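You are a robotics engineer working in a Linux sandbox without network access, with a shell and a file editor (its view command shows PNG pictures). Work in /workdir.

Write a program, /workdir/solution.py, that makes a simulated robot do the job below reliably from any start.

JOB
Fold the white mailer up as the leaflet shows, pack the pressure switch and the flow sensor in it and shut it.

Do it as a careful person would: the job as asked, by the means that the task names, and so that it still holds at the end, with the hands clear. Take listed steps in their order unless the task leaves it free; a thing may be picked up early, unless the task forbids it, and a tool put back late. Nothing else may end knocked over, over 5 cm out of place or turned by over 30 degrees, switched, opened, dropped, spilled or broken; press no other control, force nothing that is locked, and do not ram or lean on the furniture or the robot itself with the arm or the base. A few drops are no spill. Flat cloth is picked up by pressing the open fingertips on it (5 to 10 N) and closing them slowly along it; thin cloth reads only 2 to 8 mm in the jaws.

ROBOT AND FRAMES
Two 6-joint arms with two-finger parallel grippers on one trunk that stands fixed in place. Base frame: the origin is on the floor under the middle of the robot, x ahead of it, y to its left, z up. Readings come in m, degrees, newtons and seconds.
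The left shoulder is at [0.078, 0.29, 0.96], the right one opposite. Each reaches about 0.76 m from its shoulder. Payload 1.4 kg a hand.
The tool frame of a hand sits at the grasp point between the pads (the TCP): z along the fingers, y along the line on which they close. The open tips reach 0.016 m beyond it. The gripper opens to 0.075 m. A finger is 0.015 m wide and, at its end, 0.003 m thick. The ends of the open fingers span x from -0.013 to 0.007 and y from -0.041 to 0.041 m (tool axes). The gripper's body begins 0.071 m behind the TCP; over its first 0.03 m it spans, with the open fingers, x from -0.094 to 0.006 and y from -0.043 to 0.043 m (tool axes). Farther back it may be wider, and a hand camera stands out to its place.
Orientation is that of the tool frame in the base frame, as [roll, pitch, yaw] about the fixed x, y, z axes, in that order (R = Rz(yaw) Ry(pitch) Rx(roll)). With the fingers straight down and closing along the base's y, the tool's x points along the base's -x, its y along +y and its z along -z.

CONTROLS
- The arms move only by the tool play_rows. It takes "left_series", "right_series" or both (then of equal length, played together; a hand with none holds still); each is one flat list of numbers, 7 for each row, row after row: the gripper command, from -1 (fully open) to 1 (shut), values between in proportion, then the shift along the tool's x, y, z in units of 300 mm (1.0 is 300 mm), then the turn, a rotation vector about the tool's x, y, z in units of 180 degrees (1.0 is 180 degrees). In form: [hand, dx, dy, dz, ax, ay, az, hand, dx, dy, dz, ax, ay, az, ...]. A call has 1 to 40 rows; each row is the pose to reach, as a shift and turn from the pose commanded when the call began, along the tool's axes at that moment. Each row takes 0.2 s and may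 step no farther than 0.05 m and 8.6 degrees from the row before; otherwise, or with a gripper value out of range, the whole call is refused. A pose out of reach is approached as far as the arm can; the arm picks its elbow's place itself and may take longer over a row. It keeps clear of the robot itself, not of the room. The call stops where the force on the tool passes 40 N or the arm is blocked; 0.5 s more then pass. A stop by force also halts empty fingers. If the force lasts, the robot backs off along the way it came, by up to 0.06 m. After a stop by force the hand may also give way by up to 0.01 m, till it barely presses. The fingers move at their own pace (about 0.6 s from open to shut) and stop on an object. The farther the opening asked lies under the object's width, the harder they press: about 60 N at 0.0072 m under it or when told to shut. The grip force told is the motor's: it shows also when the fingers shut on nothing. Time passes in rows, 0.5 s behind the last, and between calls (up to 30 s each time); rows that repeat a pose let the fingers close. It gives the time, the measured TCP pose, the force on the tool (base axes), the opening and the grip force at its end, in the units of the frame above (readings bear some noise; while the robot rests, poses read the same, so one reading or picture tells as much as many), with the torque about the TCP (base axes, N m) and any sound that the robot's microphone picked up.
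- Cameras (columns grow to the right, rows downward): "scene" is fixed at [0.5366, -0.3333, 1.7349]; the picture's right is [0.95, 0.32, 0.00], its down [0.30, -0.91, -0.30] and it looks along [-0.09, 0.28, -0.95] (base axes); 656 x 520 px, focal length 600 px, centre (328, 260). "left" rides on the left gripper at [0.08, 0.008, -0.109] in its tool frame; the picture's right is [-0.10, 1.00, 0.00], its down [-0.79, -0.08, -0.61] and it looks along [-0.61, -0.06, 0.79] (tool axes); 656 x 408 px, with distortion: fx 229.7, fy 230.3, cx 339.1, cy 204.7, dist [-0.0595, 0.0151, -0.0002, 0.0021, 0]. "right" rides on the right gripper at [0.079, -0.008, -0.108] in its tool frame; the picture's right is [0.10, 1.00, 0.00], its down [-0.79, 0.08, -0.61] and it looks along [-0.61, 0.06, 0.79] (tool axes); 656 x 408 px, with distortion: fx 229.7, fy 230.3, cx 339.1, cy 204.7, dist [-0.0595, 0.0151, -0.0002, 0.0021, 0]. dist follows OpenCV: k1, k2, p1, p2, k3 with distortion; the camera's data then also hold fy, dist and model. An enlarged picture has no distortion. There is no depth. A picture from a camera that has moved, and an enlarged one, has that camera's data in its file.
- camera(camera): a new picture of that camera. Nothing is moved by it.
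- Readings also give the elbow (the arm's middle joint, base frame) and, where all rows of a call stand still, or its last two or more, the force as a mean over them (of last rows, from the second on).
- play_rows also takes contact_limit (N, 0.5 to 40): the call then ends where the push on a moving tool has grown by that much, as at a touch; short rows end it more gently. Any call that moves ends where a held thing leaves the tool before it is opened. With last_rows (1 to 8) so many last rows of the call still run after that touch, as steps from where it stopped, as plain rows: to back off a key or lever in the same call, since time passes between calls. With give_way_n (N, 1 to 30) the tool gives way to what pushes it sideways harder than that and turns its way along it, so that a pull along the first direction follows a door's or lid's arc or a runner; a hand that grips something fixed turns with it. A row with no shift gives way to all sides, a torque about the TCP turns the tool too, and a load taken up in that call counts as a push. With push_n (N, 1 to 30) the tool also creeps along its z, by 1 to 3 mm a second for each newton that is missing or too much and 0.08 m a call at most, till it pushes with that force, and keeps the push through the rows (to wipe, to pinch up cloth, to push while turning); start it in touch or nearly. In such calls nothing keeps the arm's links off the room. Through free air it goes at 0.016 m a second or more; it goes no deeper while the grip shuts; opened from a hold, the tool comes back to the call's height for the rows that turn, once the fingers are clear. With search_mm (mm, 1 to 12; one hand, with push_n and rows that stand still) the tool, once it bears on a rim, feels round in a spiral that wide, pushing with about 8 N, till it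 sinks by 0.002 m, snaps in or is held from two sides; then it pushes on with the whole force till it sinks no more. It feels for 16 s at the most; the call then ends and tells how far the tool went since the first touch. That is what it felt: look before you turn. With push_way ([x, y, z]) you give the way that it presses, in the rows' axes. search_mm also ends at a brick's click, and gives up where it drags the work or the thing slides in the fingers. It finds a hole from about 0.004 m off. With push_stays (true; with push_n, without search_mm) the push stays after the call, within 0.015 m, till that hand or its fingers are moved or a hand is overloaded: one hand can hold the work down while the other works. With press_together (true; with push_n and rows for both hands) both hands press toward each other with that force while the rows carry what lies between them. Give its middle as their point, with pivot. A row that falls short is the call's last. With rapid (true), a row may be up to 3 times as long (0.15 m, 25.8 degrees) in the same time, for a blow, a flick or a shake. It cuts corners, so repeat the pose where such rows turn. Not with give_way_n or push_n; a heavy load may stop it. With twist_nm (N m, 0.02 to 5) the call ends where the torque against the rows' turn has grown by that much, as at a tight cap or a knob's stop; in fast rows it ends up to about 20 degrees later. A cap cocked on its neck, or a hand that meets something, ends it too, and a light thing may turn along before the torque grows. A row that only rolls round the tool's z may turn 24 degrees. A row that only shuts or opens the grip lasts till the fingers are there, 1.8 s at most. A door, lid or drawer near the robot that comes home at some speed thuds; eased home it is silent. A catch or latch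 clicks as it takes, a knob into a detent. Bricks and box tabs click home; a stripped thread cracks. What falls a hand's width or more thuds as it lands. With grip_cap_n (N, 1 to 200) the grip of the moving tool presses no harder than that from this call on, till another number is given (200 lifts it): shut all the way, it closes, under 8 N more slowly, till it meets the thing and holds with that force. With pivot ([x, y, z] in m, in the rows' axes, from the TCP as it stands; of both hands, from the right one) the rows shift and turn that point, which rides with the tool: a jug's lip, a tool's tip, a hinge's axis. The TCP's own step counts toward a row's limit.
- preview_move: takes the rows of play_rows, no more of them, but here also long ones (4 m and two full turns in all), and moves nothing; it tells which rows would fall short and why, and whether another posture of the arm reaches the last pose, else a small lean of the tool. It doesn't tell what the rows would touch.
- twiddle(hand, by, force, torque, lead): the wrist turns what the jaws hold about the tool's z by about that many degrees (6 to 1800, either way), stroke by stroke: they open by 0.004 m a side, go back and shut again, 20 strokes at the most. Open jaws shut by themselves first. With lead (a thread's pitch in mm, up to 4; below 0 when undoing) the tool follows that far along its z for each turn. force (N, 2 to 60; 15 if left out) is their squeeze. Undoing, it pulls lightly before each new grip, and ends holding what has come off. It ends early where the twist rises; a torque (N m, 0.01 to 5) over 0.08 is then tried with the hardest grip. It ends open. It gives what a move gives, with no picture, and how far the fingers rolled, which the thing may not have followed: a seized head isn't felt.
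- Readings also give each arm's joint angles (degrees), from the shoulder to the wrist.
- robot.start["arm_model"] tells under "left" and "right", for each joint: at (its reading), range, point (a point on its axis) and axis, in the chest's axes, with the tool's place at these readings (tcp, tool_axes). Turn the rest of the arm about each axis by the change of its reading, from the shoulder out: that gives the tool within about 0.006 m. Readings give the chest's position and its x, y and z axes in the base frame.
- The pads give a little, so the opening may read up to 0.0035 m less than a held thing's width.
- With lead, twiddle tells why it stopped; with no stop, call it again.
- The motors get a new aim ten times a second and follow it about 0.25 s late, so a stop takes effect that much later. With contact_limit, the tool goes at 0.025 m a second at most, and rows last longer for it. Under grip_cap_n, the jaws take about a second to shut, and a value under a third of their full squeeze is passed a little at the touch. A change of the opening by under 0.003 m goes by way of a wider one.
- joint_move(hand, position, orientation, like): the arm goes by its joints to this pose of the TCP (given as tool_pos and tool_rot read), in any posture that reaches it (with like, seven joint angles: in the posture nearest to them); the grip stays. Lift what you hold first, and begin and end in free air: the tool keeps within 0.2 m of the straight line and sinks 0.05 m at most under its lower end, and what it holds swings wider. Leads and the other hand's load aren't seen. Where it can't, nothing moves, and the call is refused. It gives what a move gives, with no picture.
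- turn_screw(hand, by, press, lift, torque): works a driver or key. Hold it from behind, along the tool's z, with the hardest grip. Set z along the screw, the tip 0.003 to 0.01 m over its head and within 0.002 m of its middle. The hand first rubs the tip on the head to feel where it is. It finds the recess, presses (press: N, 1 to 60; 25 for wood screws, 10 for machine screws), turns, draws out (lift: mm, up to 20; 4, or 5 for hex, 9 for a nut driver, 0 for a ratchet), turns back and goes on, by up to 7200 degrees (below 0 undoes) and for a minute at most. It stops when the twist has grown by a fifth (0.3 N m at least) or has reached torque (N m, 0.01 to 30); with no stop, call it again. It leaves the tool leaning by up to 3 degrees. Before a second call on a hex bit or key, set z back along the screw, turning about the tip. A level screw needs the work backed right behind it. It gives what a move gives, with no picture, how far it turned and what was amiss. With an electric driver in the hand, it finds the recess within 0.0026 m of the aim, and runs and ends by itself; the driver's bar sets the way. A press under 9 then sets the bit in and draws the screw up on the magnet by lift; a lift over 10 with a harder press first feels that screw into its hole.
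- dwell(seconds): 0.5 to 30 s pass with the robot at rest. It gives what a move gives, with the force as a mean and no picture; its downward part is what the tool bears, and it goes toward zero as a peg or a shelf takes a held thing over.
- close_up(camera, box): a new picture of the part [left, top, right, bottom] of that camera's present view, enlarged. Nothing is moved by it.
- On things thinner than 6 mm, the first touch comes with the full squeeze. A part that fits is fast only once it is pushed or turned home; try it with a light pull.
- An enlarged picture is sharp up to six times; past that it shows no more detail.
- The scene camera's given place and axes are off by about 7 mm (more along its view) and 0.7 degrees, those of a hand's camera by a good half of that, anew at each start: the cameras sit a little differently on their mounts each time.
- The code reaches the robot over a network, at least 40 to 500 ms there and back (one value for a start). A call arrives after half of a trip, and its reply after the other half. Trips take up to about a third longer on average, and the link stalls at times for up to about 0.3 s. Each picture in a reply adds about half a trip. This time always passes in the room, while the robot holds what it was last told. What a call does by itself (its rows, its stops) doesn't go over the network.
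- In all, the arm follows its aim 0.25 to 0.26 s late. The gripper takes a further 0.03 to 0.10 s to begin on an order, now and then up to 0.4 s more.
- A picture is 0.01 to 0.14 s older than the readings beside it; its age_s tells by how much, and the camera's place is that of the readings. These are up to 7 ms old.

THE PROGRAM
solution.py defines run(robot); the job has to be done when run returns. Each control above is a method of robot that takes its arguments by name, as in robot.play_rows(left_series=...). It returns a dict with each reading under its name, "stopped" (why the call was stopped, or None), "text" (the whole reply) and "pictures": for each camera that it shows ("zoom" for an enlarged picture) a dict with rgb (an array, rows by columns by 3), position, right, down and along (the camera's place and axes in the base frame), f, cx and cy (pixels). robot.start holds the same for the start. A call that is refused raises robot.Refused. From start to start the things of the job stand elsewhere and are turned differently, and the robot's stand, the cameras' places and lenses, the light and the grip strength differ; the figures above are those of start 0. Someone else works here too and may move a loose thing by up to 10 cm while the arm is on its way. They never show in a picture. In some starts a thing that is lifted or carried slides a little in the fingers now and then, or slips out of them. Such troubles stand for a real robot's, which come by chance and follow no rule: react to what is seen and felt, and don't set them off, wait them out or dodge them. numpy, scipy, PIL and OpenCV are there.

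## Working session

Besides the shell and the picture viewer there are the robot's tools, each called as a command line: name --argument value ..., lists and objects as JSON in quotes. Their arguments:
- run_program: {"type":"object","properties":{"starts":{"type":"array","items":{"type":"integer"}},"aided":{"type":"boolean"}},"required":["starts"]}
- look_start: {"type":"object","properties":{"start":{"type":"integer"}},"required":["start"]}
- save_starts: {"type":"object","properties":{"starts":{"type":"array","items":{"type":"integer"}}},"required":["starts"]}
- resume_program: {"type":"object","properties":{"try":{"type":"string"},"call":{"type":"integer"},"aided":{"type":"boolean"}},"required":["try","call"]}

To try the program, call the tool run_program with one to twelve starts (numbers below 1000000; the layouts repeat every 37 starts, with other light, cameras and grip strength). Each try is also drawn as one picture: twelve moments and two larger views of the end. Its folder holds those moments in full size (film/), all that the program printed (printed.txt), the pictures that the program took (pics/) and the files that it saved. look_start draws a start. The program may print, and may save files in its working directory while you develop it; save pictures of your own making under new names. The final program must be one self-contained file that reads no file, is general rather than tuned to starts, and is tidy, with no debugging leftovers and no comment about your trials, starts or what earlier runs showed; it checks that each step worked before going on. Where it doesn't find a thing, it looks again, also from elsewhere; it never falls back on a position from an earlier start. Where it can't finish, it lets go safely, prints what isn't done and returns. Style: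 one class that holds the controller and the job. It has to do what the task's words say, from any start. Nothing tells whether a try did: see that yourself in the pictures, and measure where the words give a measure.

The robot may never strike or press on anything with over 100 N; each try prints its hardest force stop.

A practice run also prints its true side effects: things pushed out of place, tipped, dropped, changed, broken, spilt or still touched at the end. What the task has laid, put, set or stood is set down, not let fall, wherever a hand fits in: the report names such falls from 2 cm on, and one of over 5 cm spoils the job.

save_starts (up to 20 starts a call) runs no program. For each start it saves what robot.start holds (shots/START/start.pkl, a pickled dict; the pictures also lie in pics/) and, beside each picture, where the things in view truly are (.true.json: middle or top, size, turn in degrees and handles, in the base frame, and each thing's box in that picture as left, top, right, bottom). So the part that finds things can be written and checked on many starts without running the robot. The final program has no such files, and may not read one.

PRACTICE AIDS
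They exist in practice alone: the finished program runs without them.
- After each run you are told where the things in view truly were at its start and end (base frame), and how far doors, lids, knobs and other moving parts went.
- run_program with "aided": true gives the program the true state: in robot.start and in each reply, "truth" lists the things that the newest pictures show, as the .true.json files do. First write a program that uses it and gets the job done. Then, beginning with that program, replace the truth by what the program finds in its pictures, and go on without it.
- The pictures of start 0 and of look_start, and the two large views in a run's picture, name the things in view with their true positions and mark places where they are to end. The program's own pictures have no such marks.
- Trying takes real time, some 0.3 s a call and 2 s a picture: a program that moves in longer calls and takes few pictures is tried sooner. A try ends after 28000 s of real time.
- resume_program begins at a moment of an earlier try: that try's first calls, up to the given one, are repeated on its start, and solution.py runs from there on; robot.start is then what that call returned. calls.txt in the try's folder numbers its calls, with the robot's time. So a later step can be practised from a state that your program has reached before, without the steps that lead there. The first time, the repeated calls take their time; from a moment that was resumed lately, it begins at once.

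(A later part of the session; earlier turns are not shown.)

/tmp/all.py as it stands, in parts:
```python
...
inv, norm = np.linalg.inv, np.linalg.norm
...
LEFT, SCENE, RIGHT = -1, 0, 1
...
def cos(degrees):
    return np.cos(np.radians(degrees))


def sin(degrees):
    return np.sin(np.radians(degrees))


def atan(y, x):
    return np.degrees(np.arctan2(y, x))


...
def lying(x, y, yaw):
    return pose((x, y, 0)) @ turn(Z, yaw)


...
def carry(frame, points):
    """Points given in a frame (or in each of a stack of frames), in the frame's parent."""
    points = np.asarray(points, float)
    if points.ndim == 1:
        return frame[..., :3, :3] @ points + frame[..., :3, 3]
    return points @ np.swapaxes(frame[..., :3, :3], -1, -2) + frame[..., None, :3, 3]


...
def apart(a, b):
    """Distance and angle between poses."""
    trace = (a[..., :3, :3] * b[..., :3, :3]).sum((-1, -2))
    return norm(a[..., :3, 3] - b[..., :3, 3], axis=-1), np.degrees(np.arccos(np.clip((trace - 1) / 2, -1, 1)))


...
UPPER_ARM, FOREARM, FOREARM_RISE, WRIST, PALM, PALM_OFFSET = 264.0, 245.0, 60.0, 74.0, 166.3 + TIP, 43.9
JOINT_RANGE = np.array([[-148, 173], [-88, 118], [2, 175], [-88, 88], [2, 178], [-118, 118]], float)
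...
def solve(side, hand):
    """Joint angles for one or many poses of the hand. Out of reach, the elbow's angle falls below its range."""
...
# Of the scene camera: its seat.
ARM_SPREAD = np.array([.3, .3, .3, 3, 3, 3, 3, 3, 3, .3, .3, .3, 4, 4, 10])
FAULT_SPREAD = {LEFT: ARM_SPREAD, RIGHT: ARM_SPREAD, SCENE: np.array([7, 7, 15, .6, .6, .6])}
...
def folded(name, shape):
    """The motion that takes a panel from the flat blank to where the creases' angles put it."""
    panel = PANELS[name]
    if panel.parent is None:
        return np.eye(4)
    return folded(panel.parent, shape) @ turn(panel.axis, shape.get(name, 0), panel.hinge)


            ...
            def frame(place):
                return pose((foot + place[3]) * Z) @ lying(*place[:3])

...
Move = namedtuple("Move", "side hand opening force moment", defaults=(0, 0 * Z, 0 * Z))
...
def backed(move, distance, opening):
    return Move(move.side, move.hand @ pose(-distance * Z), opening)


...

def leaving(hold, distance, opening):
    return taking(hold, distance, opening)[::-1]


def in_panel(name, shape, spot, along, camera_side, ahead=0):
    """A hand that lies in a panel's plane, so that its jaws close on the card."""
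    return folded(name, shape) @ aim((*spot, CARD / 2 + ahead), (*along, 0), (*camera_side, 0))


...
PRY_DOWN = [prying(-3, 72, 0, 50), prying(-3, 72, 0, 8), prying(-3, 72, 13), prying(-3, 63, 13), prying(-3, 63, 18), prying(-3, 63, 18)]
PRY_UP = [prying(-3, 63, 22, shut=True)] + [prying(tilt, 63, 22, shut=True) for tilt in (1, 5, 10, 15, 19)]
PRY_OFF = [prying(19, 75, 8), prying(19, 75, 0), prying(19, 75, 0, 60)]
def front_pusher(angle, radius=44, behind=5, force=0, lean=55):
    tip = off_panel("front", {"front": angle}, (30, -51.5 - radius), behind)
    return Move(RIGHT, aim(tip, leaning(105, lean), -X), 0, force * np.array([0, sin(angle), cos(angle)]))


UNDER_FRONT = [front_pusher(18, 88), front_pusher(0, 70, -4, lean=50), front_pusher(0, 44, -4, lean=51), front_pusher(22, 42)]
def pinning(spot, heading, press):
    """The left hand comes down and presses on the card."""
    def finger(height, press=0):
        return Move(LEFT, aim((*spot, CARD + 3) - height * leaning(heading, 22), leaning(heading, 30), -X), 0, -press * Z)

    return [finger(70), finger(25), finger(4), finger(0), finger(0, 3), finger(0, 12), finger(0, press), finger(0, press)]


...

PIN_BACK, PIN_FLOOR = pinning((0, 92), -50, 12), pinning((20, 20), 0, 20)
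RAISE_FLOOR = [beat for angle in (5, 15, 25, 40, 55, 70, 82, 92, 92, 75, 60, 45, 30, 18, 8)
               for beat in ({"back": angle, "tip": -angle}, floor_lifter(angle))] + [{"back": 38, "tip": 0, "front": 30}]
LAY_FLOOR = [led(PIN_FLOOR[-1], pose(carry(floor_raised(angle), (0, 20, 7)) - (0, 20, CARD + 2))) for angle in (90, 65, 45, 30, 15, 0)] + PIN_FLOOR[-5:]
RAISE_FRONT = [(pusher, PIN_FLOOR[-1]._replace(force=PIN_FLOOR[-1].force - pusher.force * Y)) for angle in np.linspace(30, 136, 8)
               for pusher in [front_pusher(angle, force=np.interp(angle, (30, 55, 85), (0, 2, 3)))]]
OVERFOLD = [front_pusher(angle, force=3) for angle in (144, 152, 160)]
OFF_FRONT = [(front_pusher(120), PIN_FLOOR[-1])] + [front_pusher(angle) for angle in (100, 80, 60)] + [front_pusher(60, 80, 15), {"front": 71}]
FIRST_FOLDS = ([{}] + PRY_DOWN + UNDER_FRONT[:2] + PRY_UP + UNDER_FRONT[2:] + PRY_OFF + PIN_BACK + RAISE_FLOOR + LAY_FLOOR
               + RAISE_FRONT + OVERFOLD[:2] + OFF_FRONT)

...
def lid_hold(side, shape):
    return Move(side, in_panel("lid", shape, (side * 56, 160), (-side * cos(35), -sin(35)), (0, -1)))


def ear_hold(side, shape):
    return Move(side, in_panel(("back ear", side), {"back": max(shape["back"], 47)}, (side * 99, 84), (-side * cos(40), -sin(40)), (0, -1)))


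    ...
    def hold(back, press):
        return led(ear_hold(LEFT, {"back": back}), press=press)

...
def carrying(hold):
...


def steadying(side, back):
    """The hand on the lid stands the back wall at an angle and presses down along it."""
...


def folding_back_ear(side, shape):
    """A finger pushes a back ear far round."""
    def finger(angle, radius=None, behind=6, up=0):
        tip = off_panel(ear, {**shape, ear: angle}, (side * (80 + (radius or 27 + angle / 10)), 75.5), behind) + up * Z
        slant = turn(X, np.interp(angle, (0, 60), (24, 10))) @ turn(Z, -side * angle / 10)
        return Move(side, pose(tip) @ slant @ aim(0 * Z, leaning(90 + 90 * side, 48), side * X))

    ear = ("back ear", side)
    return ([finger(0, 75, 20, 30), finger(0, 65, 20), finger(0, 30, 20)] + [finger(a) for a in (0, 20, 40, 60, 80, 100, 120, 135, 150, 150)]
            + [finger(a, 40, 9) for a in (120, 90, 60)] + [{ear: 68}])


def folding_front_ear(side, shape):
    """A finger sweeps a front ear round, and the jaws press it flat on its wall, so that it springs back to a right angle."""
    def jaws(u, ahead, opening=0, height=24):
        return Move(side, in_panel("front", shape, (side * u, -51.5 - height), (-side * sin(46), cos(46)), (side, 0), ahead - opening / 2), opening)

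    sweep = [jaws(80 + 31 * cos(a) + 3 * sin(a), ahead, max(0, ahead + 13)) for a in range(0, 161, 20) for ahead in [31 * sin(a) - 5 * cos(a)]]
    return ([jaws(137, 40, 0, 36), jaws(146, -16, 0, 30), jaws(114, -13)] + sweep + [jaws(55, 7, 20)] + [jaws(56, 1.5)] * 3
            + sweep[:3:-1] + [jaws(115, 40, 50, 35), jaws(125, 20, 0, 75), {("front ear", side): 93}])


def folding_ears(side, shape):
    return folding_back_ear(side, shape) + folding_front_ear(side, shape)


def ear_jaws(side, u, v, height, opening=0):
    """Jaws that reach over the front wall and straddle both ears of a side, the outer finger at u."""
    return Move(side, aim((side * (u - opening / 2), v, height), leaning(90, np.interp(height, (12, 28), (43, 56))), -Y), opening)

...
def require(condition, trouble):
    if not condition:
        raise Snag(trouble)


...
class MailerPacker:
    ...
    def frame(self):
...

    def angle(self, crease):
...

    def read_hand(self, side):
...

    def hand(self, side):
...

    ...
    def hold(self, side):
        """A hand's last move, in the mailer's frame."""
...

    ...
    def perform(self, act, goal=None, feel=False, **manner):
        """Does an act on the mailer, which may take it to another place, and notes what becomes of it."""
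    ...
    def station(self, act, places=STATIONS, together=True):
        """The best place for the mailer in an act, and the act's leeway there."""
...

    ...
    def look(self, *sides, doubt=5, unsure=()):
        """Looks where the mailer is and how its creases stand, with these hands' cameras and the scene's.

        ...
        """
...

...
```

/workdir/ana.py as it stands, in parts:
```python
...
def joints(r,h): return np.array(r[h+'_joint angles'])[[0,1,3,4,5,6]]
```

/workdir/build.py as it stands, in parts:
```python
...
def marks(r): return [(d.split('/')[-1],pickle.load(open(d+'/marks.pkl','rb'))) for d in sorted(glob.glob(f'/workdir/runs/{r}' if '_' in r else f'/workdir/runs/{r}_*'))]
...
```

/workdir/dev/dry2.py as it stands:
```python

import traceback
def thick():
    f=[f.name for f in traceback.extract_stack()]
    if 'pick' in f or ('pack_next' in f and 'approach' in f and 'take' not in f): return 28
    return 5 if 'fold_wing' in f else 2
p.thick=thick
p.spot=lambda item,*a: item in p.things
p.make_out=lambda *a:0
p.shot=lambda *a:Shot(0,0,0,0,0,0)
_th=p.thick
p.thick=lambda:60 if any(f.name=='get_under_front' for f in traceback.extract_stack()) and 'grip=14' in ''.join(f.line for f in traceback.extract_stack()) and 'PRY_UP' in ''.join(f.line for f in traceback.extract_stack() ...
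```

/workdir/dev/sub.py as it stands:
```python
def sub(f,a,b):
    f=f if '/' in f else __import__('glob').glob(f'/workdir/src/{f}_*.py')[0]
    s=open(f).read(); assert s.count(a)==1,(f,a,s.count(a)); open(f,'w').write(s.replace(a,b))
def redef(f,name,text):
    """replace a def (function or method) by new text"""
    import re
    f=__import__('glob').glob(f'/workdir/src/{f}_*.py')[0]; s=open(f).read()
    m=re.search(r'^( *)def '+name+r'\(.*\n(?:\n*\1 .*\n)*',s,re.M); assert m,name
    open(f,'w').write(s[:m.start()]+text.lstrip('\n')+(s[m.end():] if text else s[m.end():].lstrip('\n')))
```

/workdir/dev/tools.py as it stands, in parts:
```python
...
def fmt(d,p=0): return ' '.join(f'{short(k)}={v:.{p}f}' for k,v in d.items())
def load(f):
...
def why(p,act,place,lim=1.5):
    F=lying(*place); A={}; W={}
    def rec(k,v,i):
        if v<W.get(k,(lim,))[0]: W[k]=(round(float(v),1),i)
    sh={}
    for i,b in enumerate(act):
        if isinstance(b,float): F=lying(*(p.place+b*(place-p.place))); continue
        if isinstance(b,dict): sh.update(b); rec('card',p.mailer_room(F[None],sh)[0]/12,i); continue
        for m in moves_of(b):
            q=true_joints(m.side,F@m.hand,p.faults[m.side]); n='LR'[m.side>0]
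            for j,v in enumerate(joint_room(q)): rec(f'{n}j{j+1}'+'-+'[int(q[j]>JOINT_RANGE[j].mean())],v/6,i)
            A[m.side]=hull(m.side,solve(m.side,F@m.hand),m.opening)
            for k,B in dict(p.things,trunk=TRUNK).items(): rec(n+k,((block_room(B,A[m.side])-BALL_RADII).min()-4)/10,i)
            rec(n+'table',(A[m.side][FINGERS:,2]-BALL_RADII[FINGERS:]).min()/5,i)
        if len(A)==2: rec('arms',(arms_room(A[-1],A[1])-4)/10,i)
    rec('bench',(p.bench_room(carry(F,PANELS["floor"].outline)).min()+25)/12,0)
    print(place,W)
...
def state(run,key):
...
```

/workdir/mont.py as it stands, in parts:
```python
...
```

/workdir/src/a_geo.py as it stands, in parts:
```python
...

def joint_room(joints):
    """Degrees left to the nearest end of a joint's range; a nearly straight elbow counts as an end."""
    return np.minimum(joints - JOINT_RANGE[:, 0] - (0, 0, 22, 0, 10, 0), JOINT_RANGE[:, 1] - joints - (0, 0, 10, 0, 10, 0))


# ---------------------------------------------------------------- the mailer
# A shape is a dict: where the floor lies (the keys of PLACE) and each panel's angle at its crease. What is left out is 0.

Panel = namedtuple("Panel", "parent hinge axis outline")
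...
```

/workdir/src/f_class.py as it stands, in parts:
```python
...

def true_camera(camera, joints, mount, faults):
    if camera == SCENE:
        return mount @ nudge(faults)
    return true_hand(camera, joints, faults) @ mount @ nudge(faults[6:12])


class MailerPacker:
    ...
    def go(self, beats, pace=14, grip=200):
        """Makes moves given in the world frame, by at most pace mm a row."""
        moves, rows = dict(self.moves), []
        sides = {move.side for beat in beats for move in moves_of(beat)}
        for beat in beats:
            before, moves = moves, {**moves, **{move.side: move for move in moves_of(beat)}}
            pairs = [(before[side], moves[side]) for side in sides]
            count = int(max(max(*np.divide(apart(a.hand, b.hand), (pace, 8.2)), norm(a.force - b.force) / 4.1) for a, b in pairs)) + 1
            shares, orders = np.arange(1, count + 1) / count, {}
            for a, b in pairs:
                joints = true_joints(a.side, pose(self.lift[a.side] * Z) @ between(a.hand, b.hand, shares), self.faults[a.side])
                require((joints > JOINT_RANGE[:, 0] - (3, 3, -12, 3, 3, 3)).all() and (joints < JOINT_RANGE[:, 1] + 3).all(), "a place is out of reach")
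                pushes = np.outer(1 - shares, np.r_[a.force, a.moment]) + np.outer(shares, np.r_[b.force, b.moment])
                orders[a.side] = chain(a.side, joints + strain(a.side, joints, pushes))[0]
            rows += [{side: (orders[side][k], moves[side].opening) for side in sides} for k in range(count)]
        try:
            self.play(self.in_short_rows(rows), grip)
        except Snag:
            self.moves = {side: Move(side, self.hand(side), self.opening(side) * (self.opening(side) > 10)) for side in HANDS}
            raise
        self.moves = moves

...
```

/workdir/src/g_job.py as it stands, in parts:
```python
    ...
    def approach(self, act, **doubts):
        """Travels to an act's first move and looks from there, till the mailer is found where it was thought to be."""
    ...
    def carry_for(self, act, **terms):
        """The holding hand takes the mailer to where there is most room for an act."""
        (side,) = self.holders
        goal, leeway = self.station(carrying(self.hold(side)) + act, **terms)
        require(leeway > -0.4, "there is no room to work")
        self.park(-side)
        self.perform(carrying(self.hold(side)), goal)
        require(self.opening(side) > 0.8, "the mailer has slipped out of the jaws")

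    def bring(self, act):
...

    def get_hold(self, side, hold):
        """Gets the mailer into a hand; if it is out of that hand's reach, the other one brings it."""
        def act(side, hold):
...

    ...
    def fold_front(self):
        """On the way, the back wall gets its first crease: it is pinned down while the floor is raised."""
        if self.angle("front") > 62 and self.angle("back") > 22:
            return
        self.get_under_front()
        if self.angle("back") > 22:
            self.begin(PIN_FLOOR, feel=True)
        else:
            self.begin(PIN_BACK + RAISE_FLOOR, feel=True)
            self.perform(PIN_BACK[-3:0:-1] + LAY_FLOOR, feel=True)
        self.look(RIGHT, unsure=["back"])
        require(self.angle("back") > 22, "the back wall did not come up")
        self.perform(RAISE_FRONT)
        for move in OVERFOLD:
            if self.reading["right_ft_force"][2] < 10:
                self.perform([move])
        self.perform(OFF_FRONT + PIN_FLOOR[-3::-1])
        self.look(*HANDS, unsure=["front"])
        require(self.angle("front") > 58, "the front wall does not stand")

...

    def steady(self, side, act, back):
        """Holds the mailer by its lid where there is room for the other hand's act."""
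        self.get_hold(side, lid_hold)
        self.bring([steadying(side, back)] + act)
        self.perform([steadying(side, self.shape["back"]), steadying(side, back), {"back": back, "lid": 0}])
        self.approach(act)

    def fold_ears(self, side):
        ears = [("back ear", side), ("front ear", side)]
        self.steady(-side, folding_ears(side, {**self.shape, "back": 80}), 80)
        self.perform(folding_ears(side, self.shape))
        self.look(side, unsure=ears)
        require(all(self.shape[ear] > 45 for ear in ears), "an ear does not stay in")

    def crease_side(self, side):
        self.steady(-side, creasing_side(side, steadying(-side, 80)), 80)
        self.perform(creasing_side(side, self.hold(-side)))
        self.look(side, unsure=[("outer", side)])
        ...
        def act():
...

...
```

```bash
cd /workdir && python3 - <<'E'
exec(open('dev/sub.py').read())
sub('a','ARM_SPREAD = np.array([.3, .3, .3, 3, 3, 3, 3, 3, 3, .3, .3, .3, 4, 4, 10])','ARM_SPREAD = np.array([.4, .5, .5, 3.5, 3.5, 3.5, 3, 3, 8, .3, .3, .3, 9, 9, 10])')
redef('d','taking','''
def taking(hold, distance=75, opening=38):
    """Open jaws come on to the card and shut; close to the bench they open less."""
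    opening = np.clip(2 * (hold.hand[2, 3] - 9) / (abs(hold.hand[2, 1]) + 0.01), 22, opening)
    return [backed(hold, distance, opening), backed(hold, 0, opening), backed(hold, 0, 0)]
''')
sub('d','def leaving(hold, distance, opening):','def leaving(hold, distance=75, opening=32):')
import re
for f in ('src/g_job.py',):
    s=open(f).read(); s=re.sub(r'(taking\([^\n]*?), 75, 38\)',r'\1)',s); s=re.sub(r'(leaving\((?:(?!backed)[^\n])*?), 75, 32\)',r'\1)',s); open(f,'w').write(s)
sub('d','''in_panel(("back ear", side), {"back": max(shape["back"], 47)}, (side * 99, 84)''','''in_panel(("back ear", side), shape, (side * 99, 87)''')
sub('d','''OVERFOLD = [front_pusher(angle, force=3) for angle in (144, 152, 160)]
OFF_FRONT = [(front_pusher(120), PIN_FLOOR[-1])] + [front_pusher(angle) for angle in (100, 80, 60)] + [front_pusher(60, 80, 15), {"front": 71}]
FIRST_FOLDS = ([{}] + PRY_DOWN + UNDER_FRONT[:2] + PRY_UP + UNDER_FRONT[2:] + PRY_OFF + PIN_BACK + RAISE_FLOOR + LAY_FLOOR
               + RAISE_FRONT + OVERFOLD[:2] + OFF_FRONT)''','''OFF_FRONT = [(front_pusher(120), PIN_FLOOR[-1])] + [front_pusher(angle) for angle in (100, 80, 60)] + [front_pusher(60, 80, 15), {"front": 71}]
FIRST_FOLDS = [{}] + PRY_DOWN + UNDER_FRONT[:2] + PRY_UP + UNDER_FRONT[2:] + PRY_OFF + PIN_BACK + RAISE_FLOOR + LAY_FLOOR + RAISE_FRONT + OFF_FRONT''')
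sub('d','for angle in np.linspace(30, 136, 8)','for angle in (*np.linspace(30, 136, 8), 144, 149, 149)')
sub('d','pinning((20, 20), 0, 20)','pinning((22, 20), 0, 18)')
sub('g','''        self.perform(RAISE_FRONT)
        for move in OVERFOLD:
            if self.reading["right_ft_force"][2] < 10:
                self.perform([move])
        self.perform(OFF_FRONT + PIN_FLOOR[-3::-1])
''','''        self.perform(RAISE_FRONT + OFF_FRONT + PIN_FLOOR[-3::-1])
''')
sub('d','''def folding_back_ear(''','''def standing_back(side, back):
    """The hand first raises the wall by bending the lid, so that the mailer doesn't skid away under the pressure."""
    bent, steady = lid_hold(side, {"back": back, "lid": 12}), steadying(side, back)
    return [bent, bent, bent._replace(force=steady.force), steady, {"back": back, "lid": 0}]


def folding_back_ear(''')
sub('d','''[finger(a, 40, 9) for a in (120, 90, 60)] + [{ear: 68}])''','''[finger(a, 40, 9) for a in (120, 90, 60)] + [finger(50, 70, 20, 10), {ear: 72}])''')
redef('d','folding_front_ear','''
def folding_front_ear(side, shape):
    """A finger sweeps a front ear round, and the jaws press it flat on its wall, so that it springs back to a right angle."""
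    def jaws(u, ahead, opening=0, height=24):
        return Move(side, in_panel("front", shape, (side * u, -51.5 - height), (-side * sin(46), cos(46)), (side, 0), ahead - opening / 2), opening)

    def sweep(angle, push=0):
        radius = np.interp(angle, (60, 120), (36, 31))
        ahead = (radius + 2 * push) * sin(angle) - 4 * cos(angle)
        force = folded("front", shape)[:3, :3] @ (-side * sin(angle), 0, max(0, cos(angle)))
        return jaws(80 + radius * cos(angle) + 3 * sin(angle), ahead, max(0, ahead + 12))._replace(force=push * force)

    return ([jaws(140, 40, 0, 38), jaws(148, -21, 0, 34), jaws(116, -20, 0, 28)]
            + [sweep(angle, np.interp(angle, (0, 20, 120, 160), (0, 2, 2, 0))) for angle in range(0, 161, 20)]
            + [jaws(55, 7, 20)] + [jaws(56, 1.5)] * 3 + [sweep(angle) for angle in range(160, 59, -20)]
            + [jaws(115, 40, 50, 35), jaws(125, 20, 0, 75), {("front ear", side): 88}])
''')
redef('d','folding_ears','')
redef('g','steady','''
    def steady(self, side, act, back):
        """Holds the mailer by its lid where there is room for the other hand's act."""
        self.get_hold(side, lid_hold)
        self.bring(standing_back(side, back) + act)
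        self.perform(standing_back(side, back))
        self.approach(act)
''')
redef('g','fold_ears','''
    def fold_ears(self, side):
        back_ear, front_ear = ("back ear", side), ("front ear", side)
        self.steady(-side, folding_back_ear(side, {"back": 80}) + folding_front_ear(side, self.shape), 80)
        self.perform(folding_back_ear(side, self.shape))
        self.look(side, doubt=8, unsure=[back_ear])
        self.perform(folding_front_ear(side, self.shape))
        self.look(side, unsure=[back_ear, front_ear])
        require(self.angle(back_ear) > 50 and self.angle(front_ear) > 70, "an ear does not stay in")
''')
sub('g','''        goal, leeway = self.station(carrying(self.hold(side)) + act, **terms)''','''        goal, leeway = self.station(carrying(self.hold(side)) + taking(self.hold(side)) + act, **terms)''')
E
grep -n "75, 3" src/g_job.py | cut -c1-170; sed -n '/== 6/,$p' runs/110_start21/out.txt | head -22 | cut -c1-170; cat > /tmp/t.py <<'E'
exec(open('/workdir/dev/tools.py').read())
p=state('110_start21','c180'); print(fmt(p.shape),p.faults[1]); why(p,taking(lid_hold(RIGHT,p.shape)),p.place)
p=state('110_start21','c203'); print(fmt(p.shape),p.reading['right_joint angles'],solve(1,p.read_hand(1)),solve(1,p.orders[1]))
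E
python3 /tmp/t.py
```

```text
167:        self.steady(-side, gathering_ears(side) + pinching_ears(side, self.pinch_at) + [backed(steadying(-side, 87), 75, 32)] + turning(), 84)
340:        self.fold_wing(RIGHT, [backed(self.hold(side), 75, 32) for side in self.holders])
== 6 fold the left ears in t=381 cpu=51
   station 320,184,-70 2.2 from 308,225,-50
177 carry_for: L(-57 73 108)-0-1+0 o2.1 F2 box(-3, 0, 1, 1)
180 approach: box(2, -4, -1, 1) front? LOOK 0.85/455 feL~0 beL~0(6)
180 do_job: L(-51 70 108)-0-1+0 o2.1 F2 R(124 73 150)+1+1-0 o38.0 F5 front? SNAG a place is out of reach ['fold_ears', 'steady', 'get_hold', 'take', 'perform', 'go']
190 inspect: box(1, 0, 0, 0) back=64 LOOK 0.86/938 feL~5(-7) beL~0(6)
== 6 fold the left ears in t=423 cpu=54
193 approach: box(0, 0, 0, 0) LOOK 0.80/481 feL~5(-7) beL~0(6)
194 take: L(-45 -59 31)-1+1+0 o2.5 F2
   station 370,160,-90 2.1 from 313,189,-63
195 carry_for: L(-45 -59 31)-3-2+1 o2.5 F8 box(-1, -3, 1, 0)
198 approach: box(3, -3, 0, 0) LOOK 0.86/490 feL~5(-7) beL~0(6)
199 take: R(56 102 97)-0-2-3 o2.1 F6 back=62
200 leave: L(-41 -77 103)-0-0-2 o32.5 F2
   station 390,76,-90 1.9 from 370,165,-89
202 carry_for: R(56 102 97)+0-0-2 o2.1 F6 box(1, 0, 0, 0)
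203 steady: R(56 70 108)+12-15-17 o2.1 F4 box(3, 9, 0, 6) back=72
206 approach: box(-2, 0, -1, 0) back=76 front? LOOK 0.79/455 front~82 feL~5 beL~0(6)
208 fold_ears: L(-125 -42 79)-1-0-1 o0.0 F2 box(1, -16, 0, 0) front=68 back=70 lid=5 beL=77 front?
210 fold_ears: box(3, -1, 0, 0) front? LOOK 0.86/580 feL~19(-8) feR~83
210 do_job: L(-123 -27 79)-1-0-1 o0.0 F2 R(53 96 108)+5-15-9 o2.1 F3 front? SNAG an ear does not stay in ['fold_ears']
221 inspect: box(1, 0, 0, 0) front=63 back=64 lid=1 back? LOOK 0.89/1140 feL~0(-8)
x=323 y=190 yaw=-69 z=0 back=77 tip=0 front=77 lid=3 beR=74 feR=85 outR=46 topR=5 inR=5 [-0.3  0.2 -0.4  4.7  0.8 -2.5 -3.1 -2.1  4.3 -0.1 -0.1 -0.1 16.2 -0.5 -2.7]
[322.5 190.1 -68.9] {'Rj3-': (-4.1, 0)}
x=390 y=76 yaw=-90 z=0 back=80 tip=0 front=78 lid=0 beR=75 feR=84 outR=46 topR=5 inR=5 feL=5 beL=0 [25.9, 41.8, 0.0, 87.3, 26.8, 38.5, -44.3] [ 25.9  41.8  87.3  26.9  38.4 -44.4] [ 26.   41.2  88.1  25.1  39.  -43.9]
```

```bash
cd /workdir && ls runs/110_start21/pics/{19[6-8],20[4-6]}*png; python3 mont.py 3 0.7 runs/110_start21/pics/{19[7-8],20[5-6]}*png; cat > /tmp/t.py <<'E'
exec(open('/workdir/dev/tools.py').read())
M=pickle.load(open('/workdir/runs/110_start21/marks.pkl','rb'))
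for c in ('c198','c199','c200','c202','c203','c206','c208'):
    p=state('110_start21',c); D=pickle.loads(M[c])[2]; B=lying(D['box']['centre'][0]*1e3,D['box']['centre'][1]*1e3,D['box']['yaw'])
    print(c,D['box']['centre'],D['box']['tilt'],carry(inv(D['W']@B),p.hand(1)[:3,3]),p.reading['right_ft_force'],p.reading['right_grip_force'],solve(1,p.read_hand(1)),solve(1,p.orders[1]))
E
python3 /tmp/t.py
```

```text
runs/110_start21/pics/196_right.png
runs/110_start21/pics/197_zoom.png
runs/110_start21/pics/205_right.png
runs/110_start21/pics/206_zoom.png
c198 [0.367, 0.163, 0.741] 0 [120.9 118.8 137.7] [-4.7, -1.2, -0.3] 0.0 [ 25.2  59.4  47.2  54.2  31.  -41.3] [ 25.2  59.6  46.9  54.7  30.4 -41.7]
c199 [0.367, 0.163, 0.741] 0 [ 52.4 103.5  94.6] [5.1, 2.9, -0.4] 53.5 [ 32.1  67.7  42.5  42.8  31.2 -29.4] [ 32.   68.1  41.   44.   31.3 -29.8]
c200 [0.367, 0.163, 0.742] 0 [ 52.4 103.4  94.7] [4.4, 1.6, 0.5] 53.8 [ 32.1  67.9  41.9  43.3  31.1 -29.5] [ 32.   68.1  41.   44.   31.3 -29.8]
c202 [0.39, 0.077, 0.742] 0 [ 54.9 103.1  95.3] [6.1, 1.5, -1.0] 53.9 [ 22.5  65.2  46.   56.6  29.4 -46.8] [ 22.5  64.8  46.5  56.2  29.1 -46.6]
c203 [0.399, 0.075, 0.749] 6 [64.6 47.  91.1] [4.2, 1.2, -0.5] 53.3 [ 25.9  41.8  87.3  26.9  38.4 -44.4] [ 26.   41.2  88.1  25.1  39.  -43.9]
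c206 [0.379, 0.074, 0.742] 0 [ 54.2  74.4 101. ] [2.9, 1.2, 2.9] 53.9 [ 25.9  41.2  87.6  23.4  36.5 -44.2] [ 26.   41.2  88.1  25.1  39.  -43.9]
c208 [0.363, 0.071, 0.742] 0 [55.2 82.5 99.6] [1.4, -0.1, 2.1] 54.0 [ 26.   41.3  87.5  25.5  36.3 -44.3] [ 26.   41.2  88.1  25.1  39.  -43.9]
```

View /workdir/v/a.png

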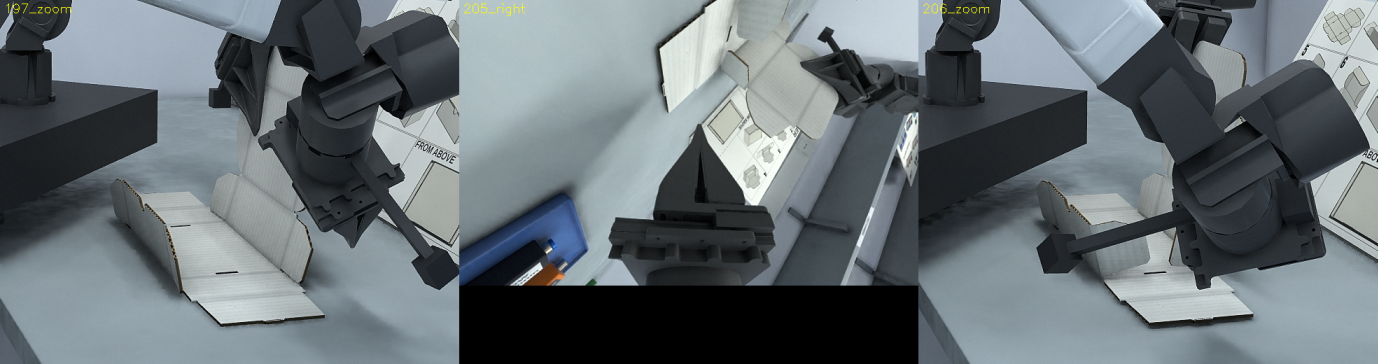

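```bash
cd /workdir && python3 - <<'E'
exec(open('dev/sub.py').read())
redef('a','joint_room','''
def joint_room(joints):
    """Degrees left to the nearest end of each joint's range. Of a nearly straight elbow, each mm of reach that is left counts as 0.7 degrees."""
    room = np.minimum(joints - JOINT_RANGE[:, 0], JOINT_RANGE[:, 1] - joints) - (0, 0, 10, 0, 10, 0)
    bend = joints[..., 2] - atan(FOREARM_RISE, FOREARM)
    room[..., 2] = np.minimum(room[..., 2], np.where(bend > 0, 0.7 * (UPPER_ARM + FOREARM) * (1 - cos(bend / 2)), bend / 3))
    return room
''')
sub('f','''            count = int(max(max(*np.divide(apart(a.hand, b.hand), (pace, 8.2)), norm(a.force - b.force) / 4.1) for a, b in pairs)) + 1
''','''            count = max(row_count(a, b, pace) for a, b in pairs)
''')
sub('f','''def true_camera(''','''def row_count(a, b, pace):
    """How many rows it takes to get gently from one move to another, by at most pace mm a row."""
    swing = np.abs(solve(a.side, a.hand) - solve(b.side, b.hand))[:5].max()
    return int(max(*np.divide(apart(a.hand, b.hand), (pace, 8.2)), norm(a.force - b.force) / 4.1, 2 * swing / pace)) + 1


def true_camera(''')
sub('f','''"""Makes moves given in the world frame, by at most pace mm a row."""''','''"""Makes moves given in the world frame."""''')
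E
(timeout 560 python3 dev/dry.py 13 0 4 17 11 21 28 2>&1 | cut -c1-330 >/tmp/o1) & (timeout 560 python3 dev/dry.py 13 25 32 33 1 19 20 2>&1 | cut -c1-330); wait; cat /tmp/o1
```

```text
32 0.5@370,136,-2 s s |1 |2 1.6@330,256,-26 0.3@390,4,-90 |3 2.3@390,52,-78 |4 |5 3.7@390,40,-86 1.5@390,4,-98 |6 |7 1.8@440,148,-102 |8 3.0@440,148,-86 2.8@440,172,-78 |9 4.3@370,172,-50 |10 |11 0.8@330,208,-74 |12 1.9@400,28,-86 1.6@410,16,-102 |13 t=492 n=165 pics=79 cpu=53
25 -0.5@380,112,2 s |1 |2 1.5@470,112,-22 3.2@530,112,-26 |3 1.7@320,244,-54 |4 1.9@320,184,-70 |5 2.8@330,160,-74 2.7@360,-8,-106 |6 |7 1.4@410,124,-106 1.8@420,196,-98 |8 3.2@440,172,-82 2.6@450,136,-74 |9 3.4@410,136,-66 |10 |11 0.8@330,208,-74 |12 1.3@370,52,-90 1.6@370,4,-106 |13 t=483 n=153 pics=73 cpu=55
1 1.2@370,-8,-34 s s |1 |2 2.1@370,-20,-42 1.5@470,-32,-74 |3 2.5@430,-8,-82 |4 |5 3.0@420,-8,-90 |6 |7 1.7@460,100,-106 |8 2.8@440,124,-86 2.6@440,148,-74 |9 4.2@410,160,-38 |10 |11 0.8@330,208,-74 |12 1.9@410,28,-86 1.6@430,4,-102 |13 t=476 n=163 pics=79 cpu=50
33 0.3@390,76,2 s s |1 |2 2.1@440,76,-26 2.9@520,76,-30 |3 2.7@360,184,-58 |4 |5 3.2@330,148,-74 2.3@360,-32,-106 |6 |7 1.7@480,64,-110 |8 2.9@490,40,-98 3.3@480,40,-82 |9 5.0@450,112,-50 |10 |11 0.8@330,208,-74 |12 2.0@410,4,-86 1.6@430,4,-102 |13 t=496 n=164 pics=79 cpu=53
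20 1.4@460,100,-26 s |1 |2 2.9@520,100,-26 |3 2.1@400,124,-70 |4 |5 2.3@390,124,-82 2.0@440,100,-90 |6 |7 1.7@460,124,-102 |8 3.2@480,112,-90 |9 4.3@460,88,-70 |10 |11 0.7@390,148,-82 |12 0.9@420,100,-82 1.6@480,100,-86 |13 t=454 n=142 pics=71 cpu=45
19 1.0@380,88,2 s s |1 |2 1.7@330,208,-38 0.3@540,124,-10 |3 -0.3@340,232,-54 |4 |5 2.8@330,160,-74 2.5@380,-32,-102 |6 |7 1.6@450,76,-110 1.7@460,148,-102 |8 2.8@450,136,-86 2.4@450,100,-78 |9 3.7@400,148,-54 |10 |11 0.8@330,208,-74 |12 2.0@410,16,-86 1.6@410,-32,-106 |13 t=503 n=167 pics=79 cpu=55
4 0.0@380,160,-2 s s |1 |2 2.3@370,232,-30 2.8@550,160,-22 |3 1.0@320,256,-54 |4 |5 2.5@320,172,-74 1.6@390,76,-94 |6 |7 1.7@440,136,-102 |8 2.9@440,160,-86 |9 4.9@340,196,-34 |10 |11 0.8@330,208,-74 |12 1.8@400,88,-82 1.5@450,136,-86 |13 t=493 n=162 pics=79 cpu=47
0 1.4@370,52,-34 s |1 |2 2.0@370,-8,-42 1.0@440,-8,-82 |3 |4 |5 2.7@430,4,-90 1.5@410,-8,-90 |6 |7 1.8@500,52,-110 |8 2.6@490,52,-98 2.9@470,28,-82 |9 4.5@390,100,-58 |10 |11 0.5@320,172,-74 |12 1.9@410,16,-86 1.6@460,16,-98 |13 t=467 n=149 pics=73 cpu=55
17 -0.2@370,112,-10 s s |1 |2 2.1@390,184,-30 2.9@530,100,-26 |3 1.6@330,244,-54 |4 1.9@380,292,-54 |5 3.2@330,148,-74 1.6@320,-8,-110 |6 |7 1.7@440,160,-98 |8 3.2@460,148,-86 3.5@450,148,-78 |9 3.1@390,184,-38 |10 |11 0.8@330,208,-74 |12 1.4@390,88,-82 1.6@460,124,-86 |13 t=510 n=166 pics=79 cpu=47
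11 1.3@380,76,-18 s s |1 |2 2.2@380,172,-34 2.9@530,88,-30 |3 2.5@360,208,-58 |4 |5 3.2@330,148,-74 1.9@380,16,-98 |6 |7 1.8@470,100,-106 |8 2.9@460,100,-90 |9 3.9@450,100,-70 |10 |11 0.8@330,208,-74 |12 1.9@410,64,-82 1.6@450,52,-94 |13 t=489 n=162 pics=79 cpu=50
21 1.4@390,112,-2 s |1 |2 1.5@380,184,-30 2.7@550,196,-14 |3 1.7@310,208,-62 |4 |5 3.0@320,160,-74 1.6@410,52,-90 |6 |7 1.8@460,112,-106 |8 2.8@450,124,-90 3.0@460,124,-82 |9 4.0@420,136,-58 |10 |11 0.8@330,208,-74 |12 1.9@410,76,-82 1.6@440,64,-94 |13 t=471 n=149 pics=73 cpu=49
28 0.9@380,64,-10 s s |1 |2 1.5@330,256,-26 0.4@540,136,-34 |3 2.2@330,220,-54 |4 |5 3.6@320,136,-74 2.4@350,-20,-106 |6 |7 1.8@460,112,-106 |8 2.9@460,100,-90 3.1@450,88,-82 |9 4.1@440,100,-66 |10 |11 0.8@330,208,-74 |12 2.0@400,16,-86 1.6@410,-20,-106 |13 t=502 n=165 pics=79 cpu=52
```

```bash
cd /workdir && python3 build.py 13 3 && wc -l src/*.py solution.py
```

```text
   336 src/a_geo.py
   184 src/b_vis.py
   140 src/c_find.py
   423 src/d_acts.py
    62 src/e_plan.py
   447 src/f_class.py
   428 src/g_job.py
  2122 solution.py
  4142 total
```

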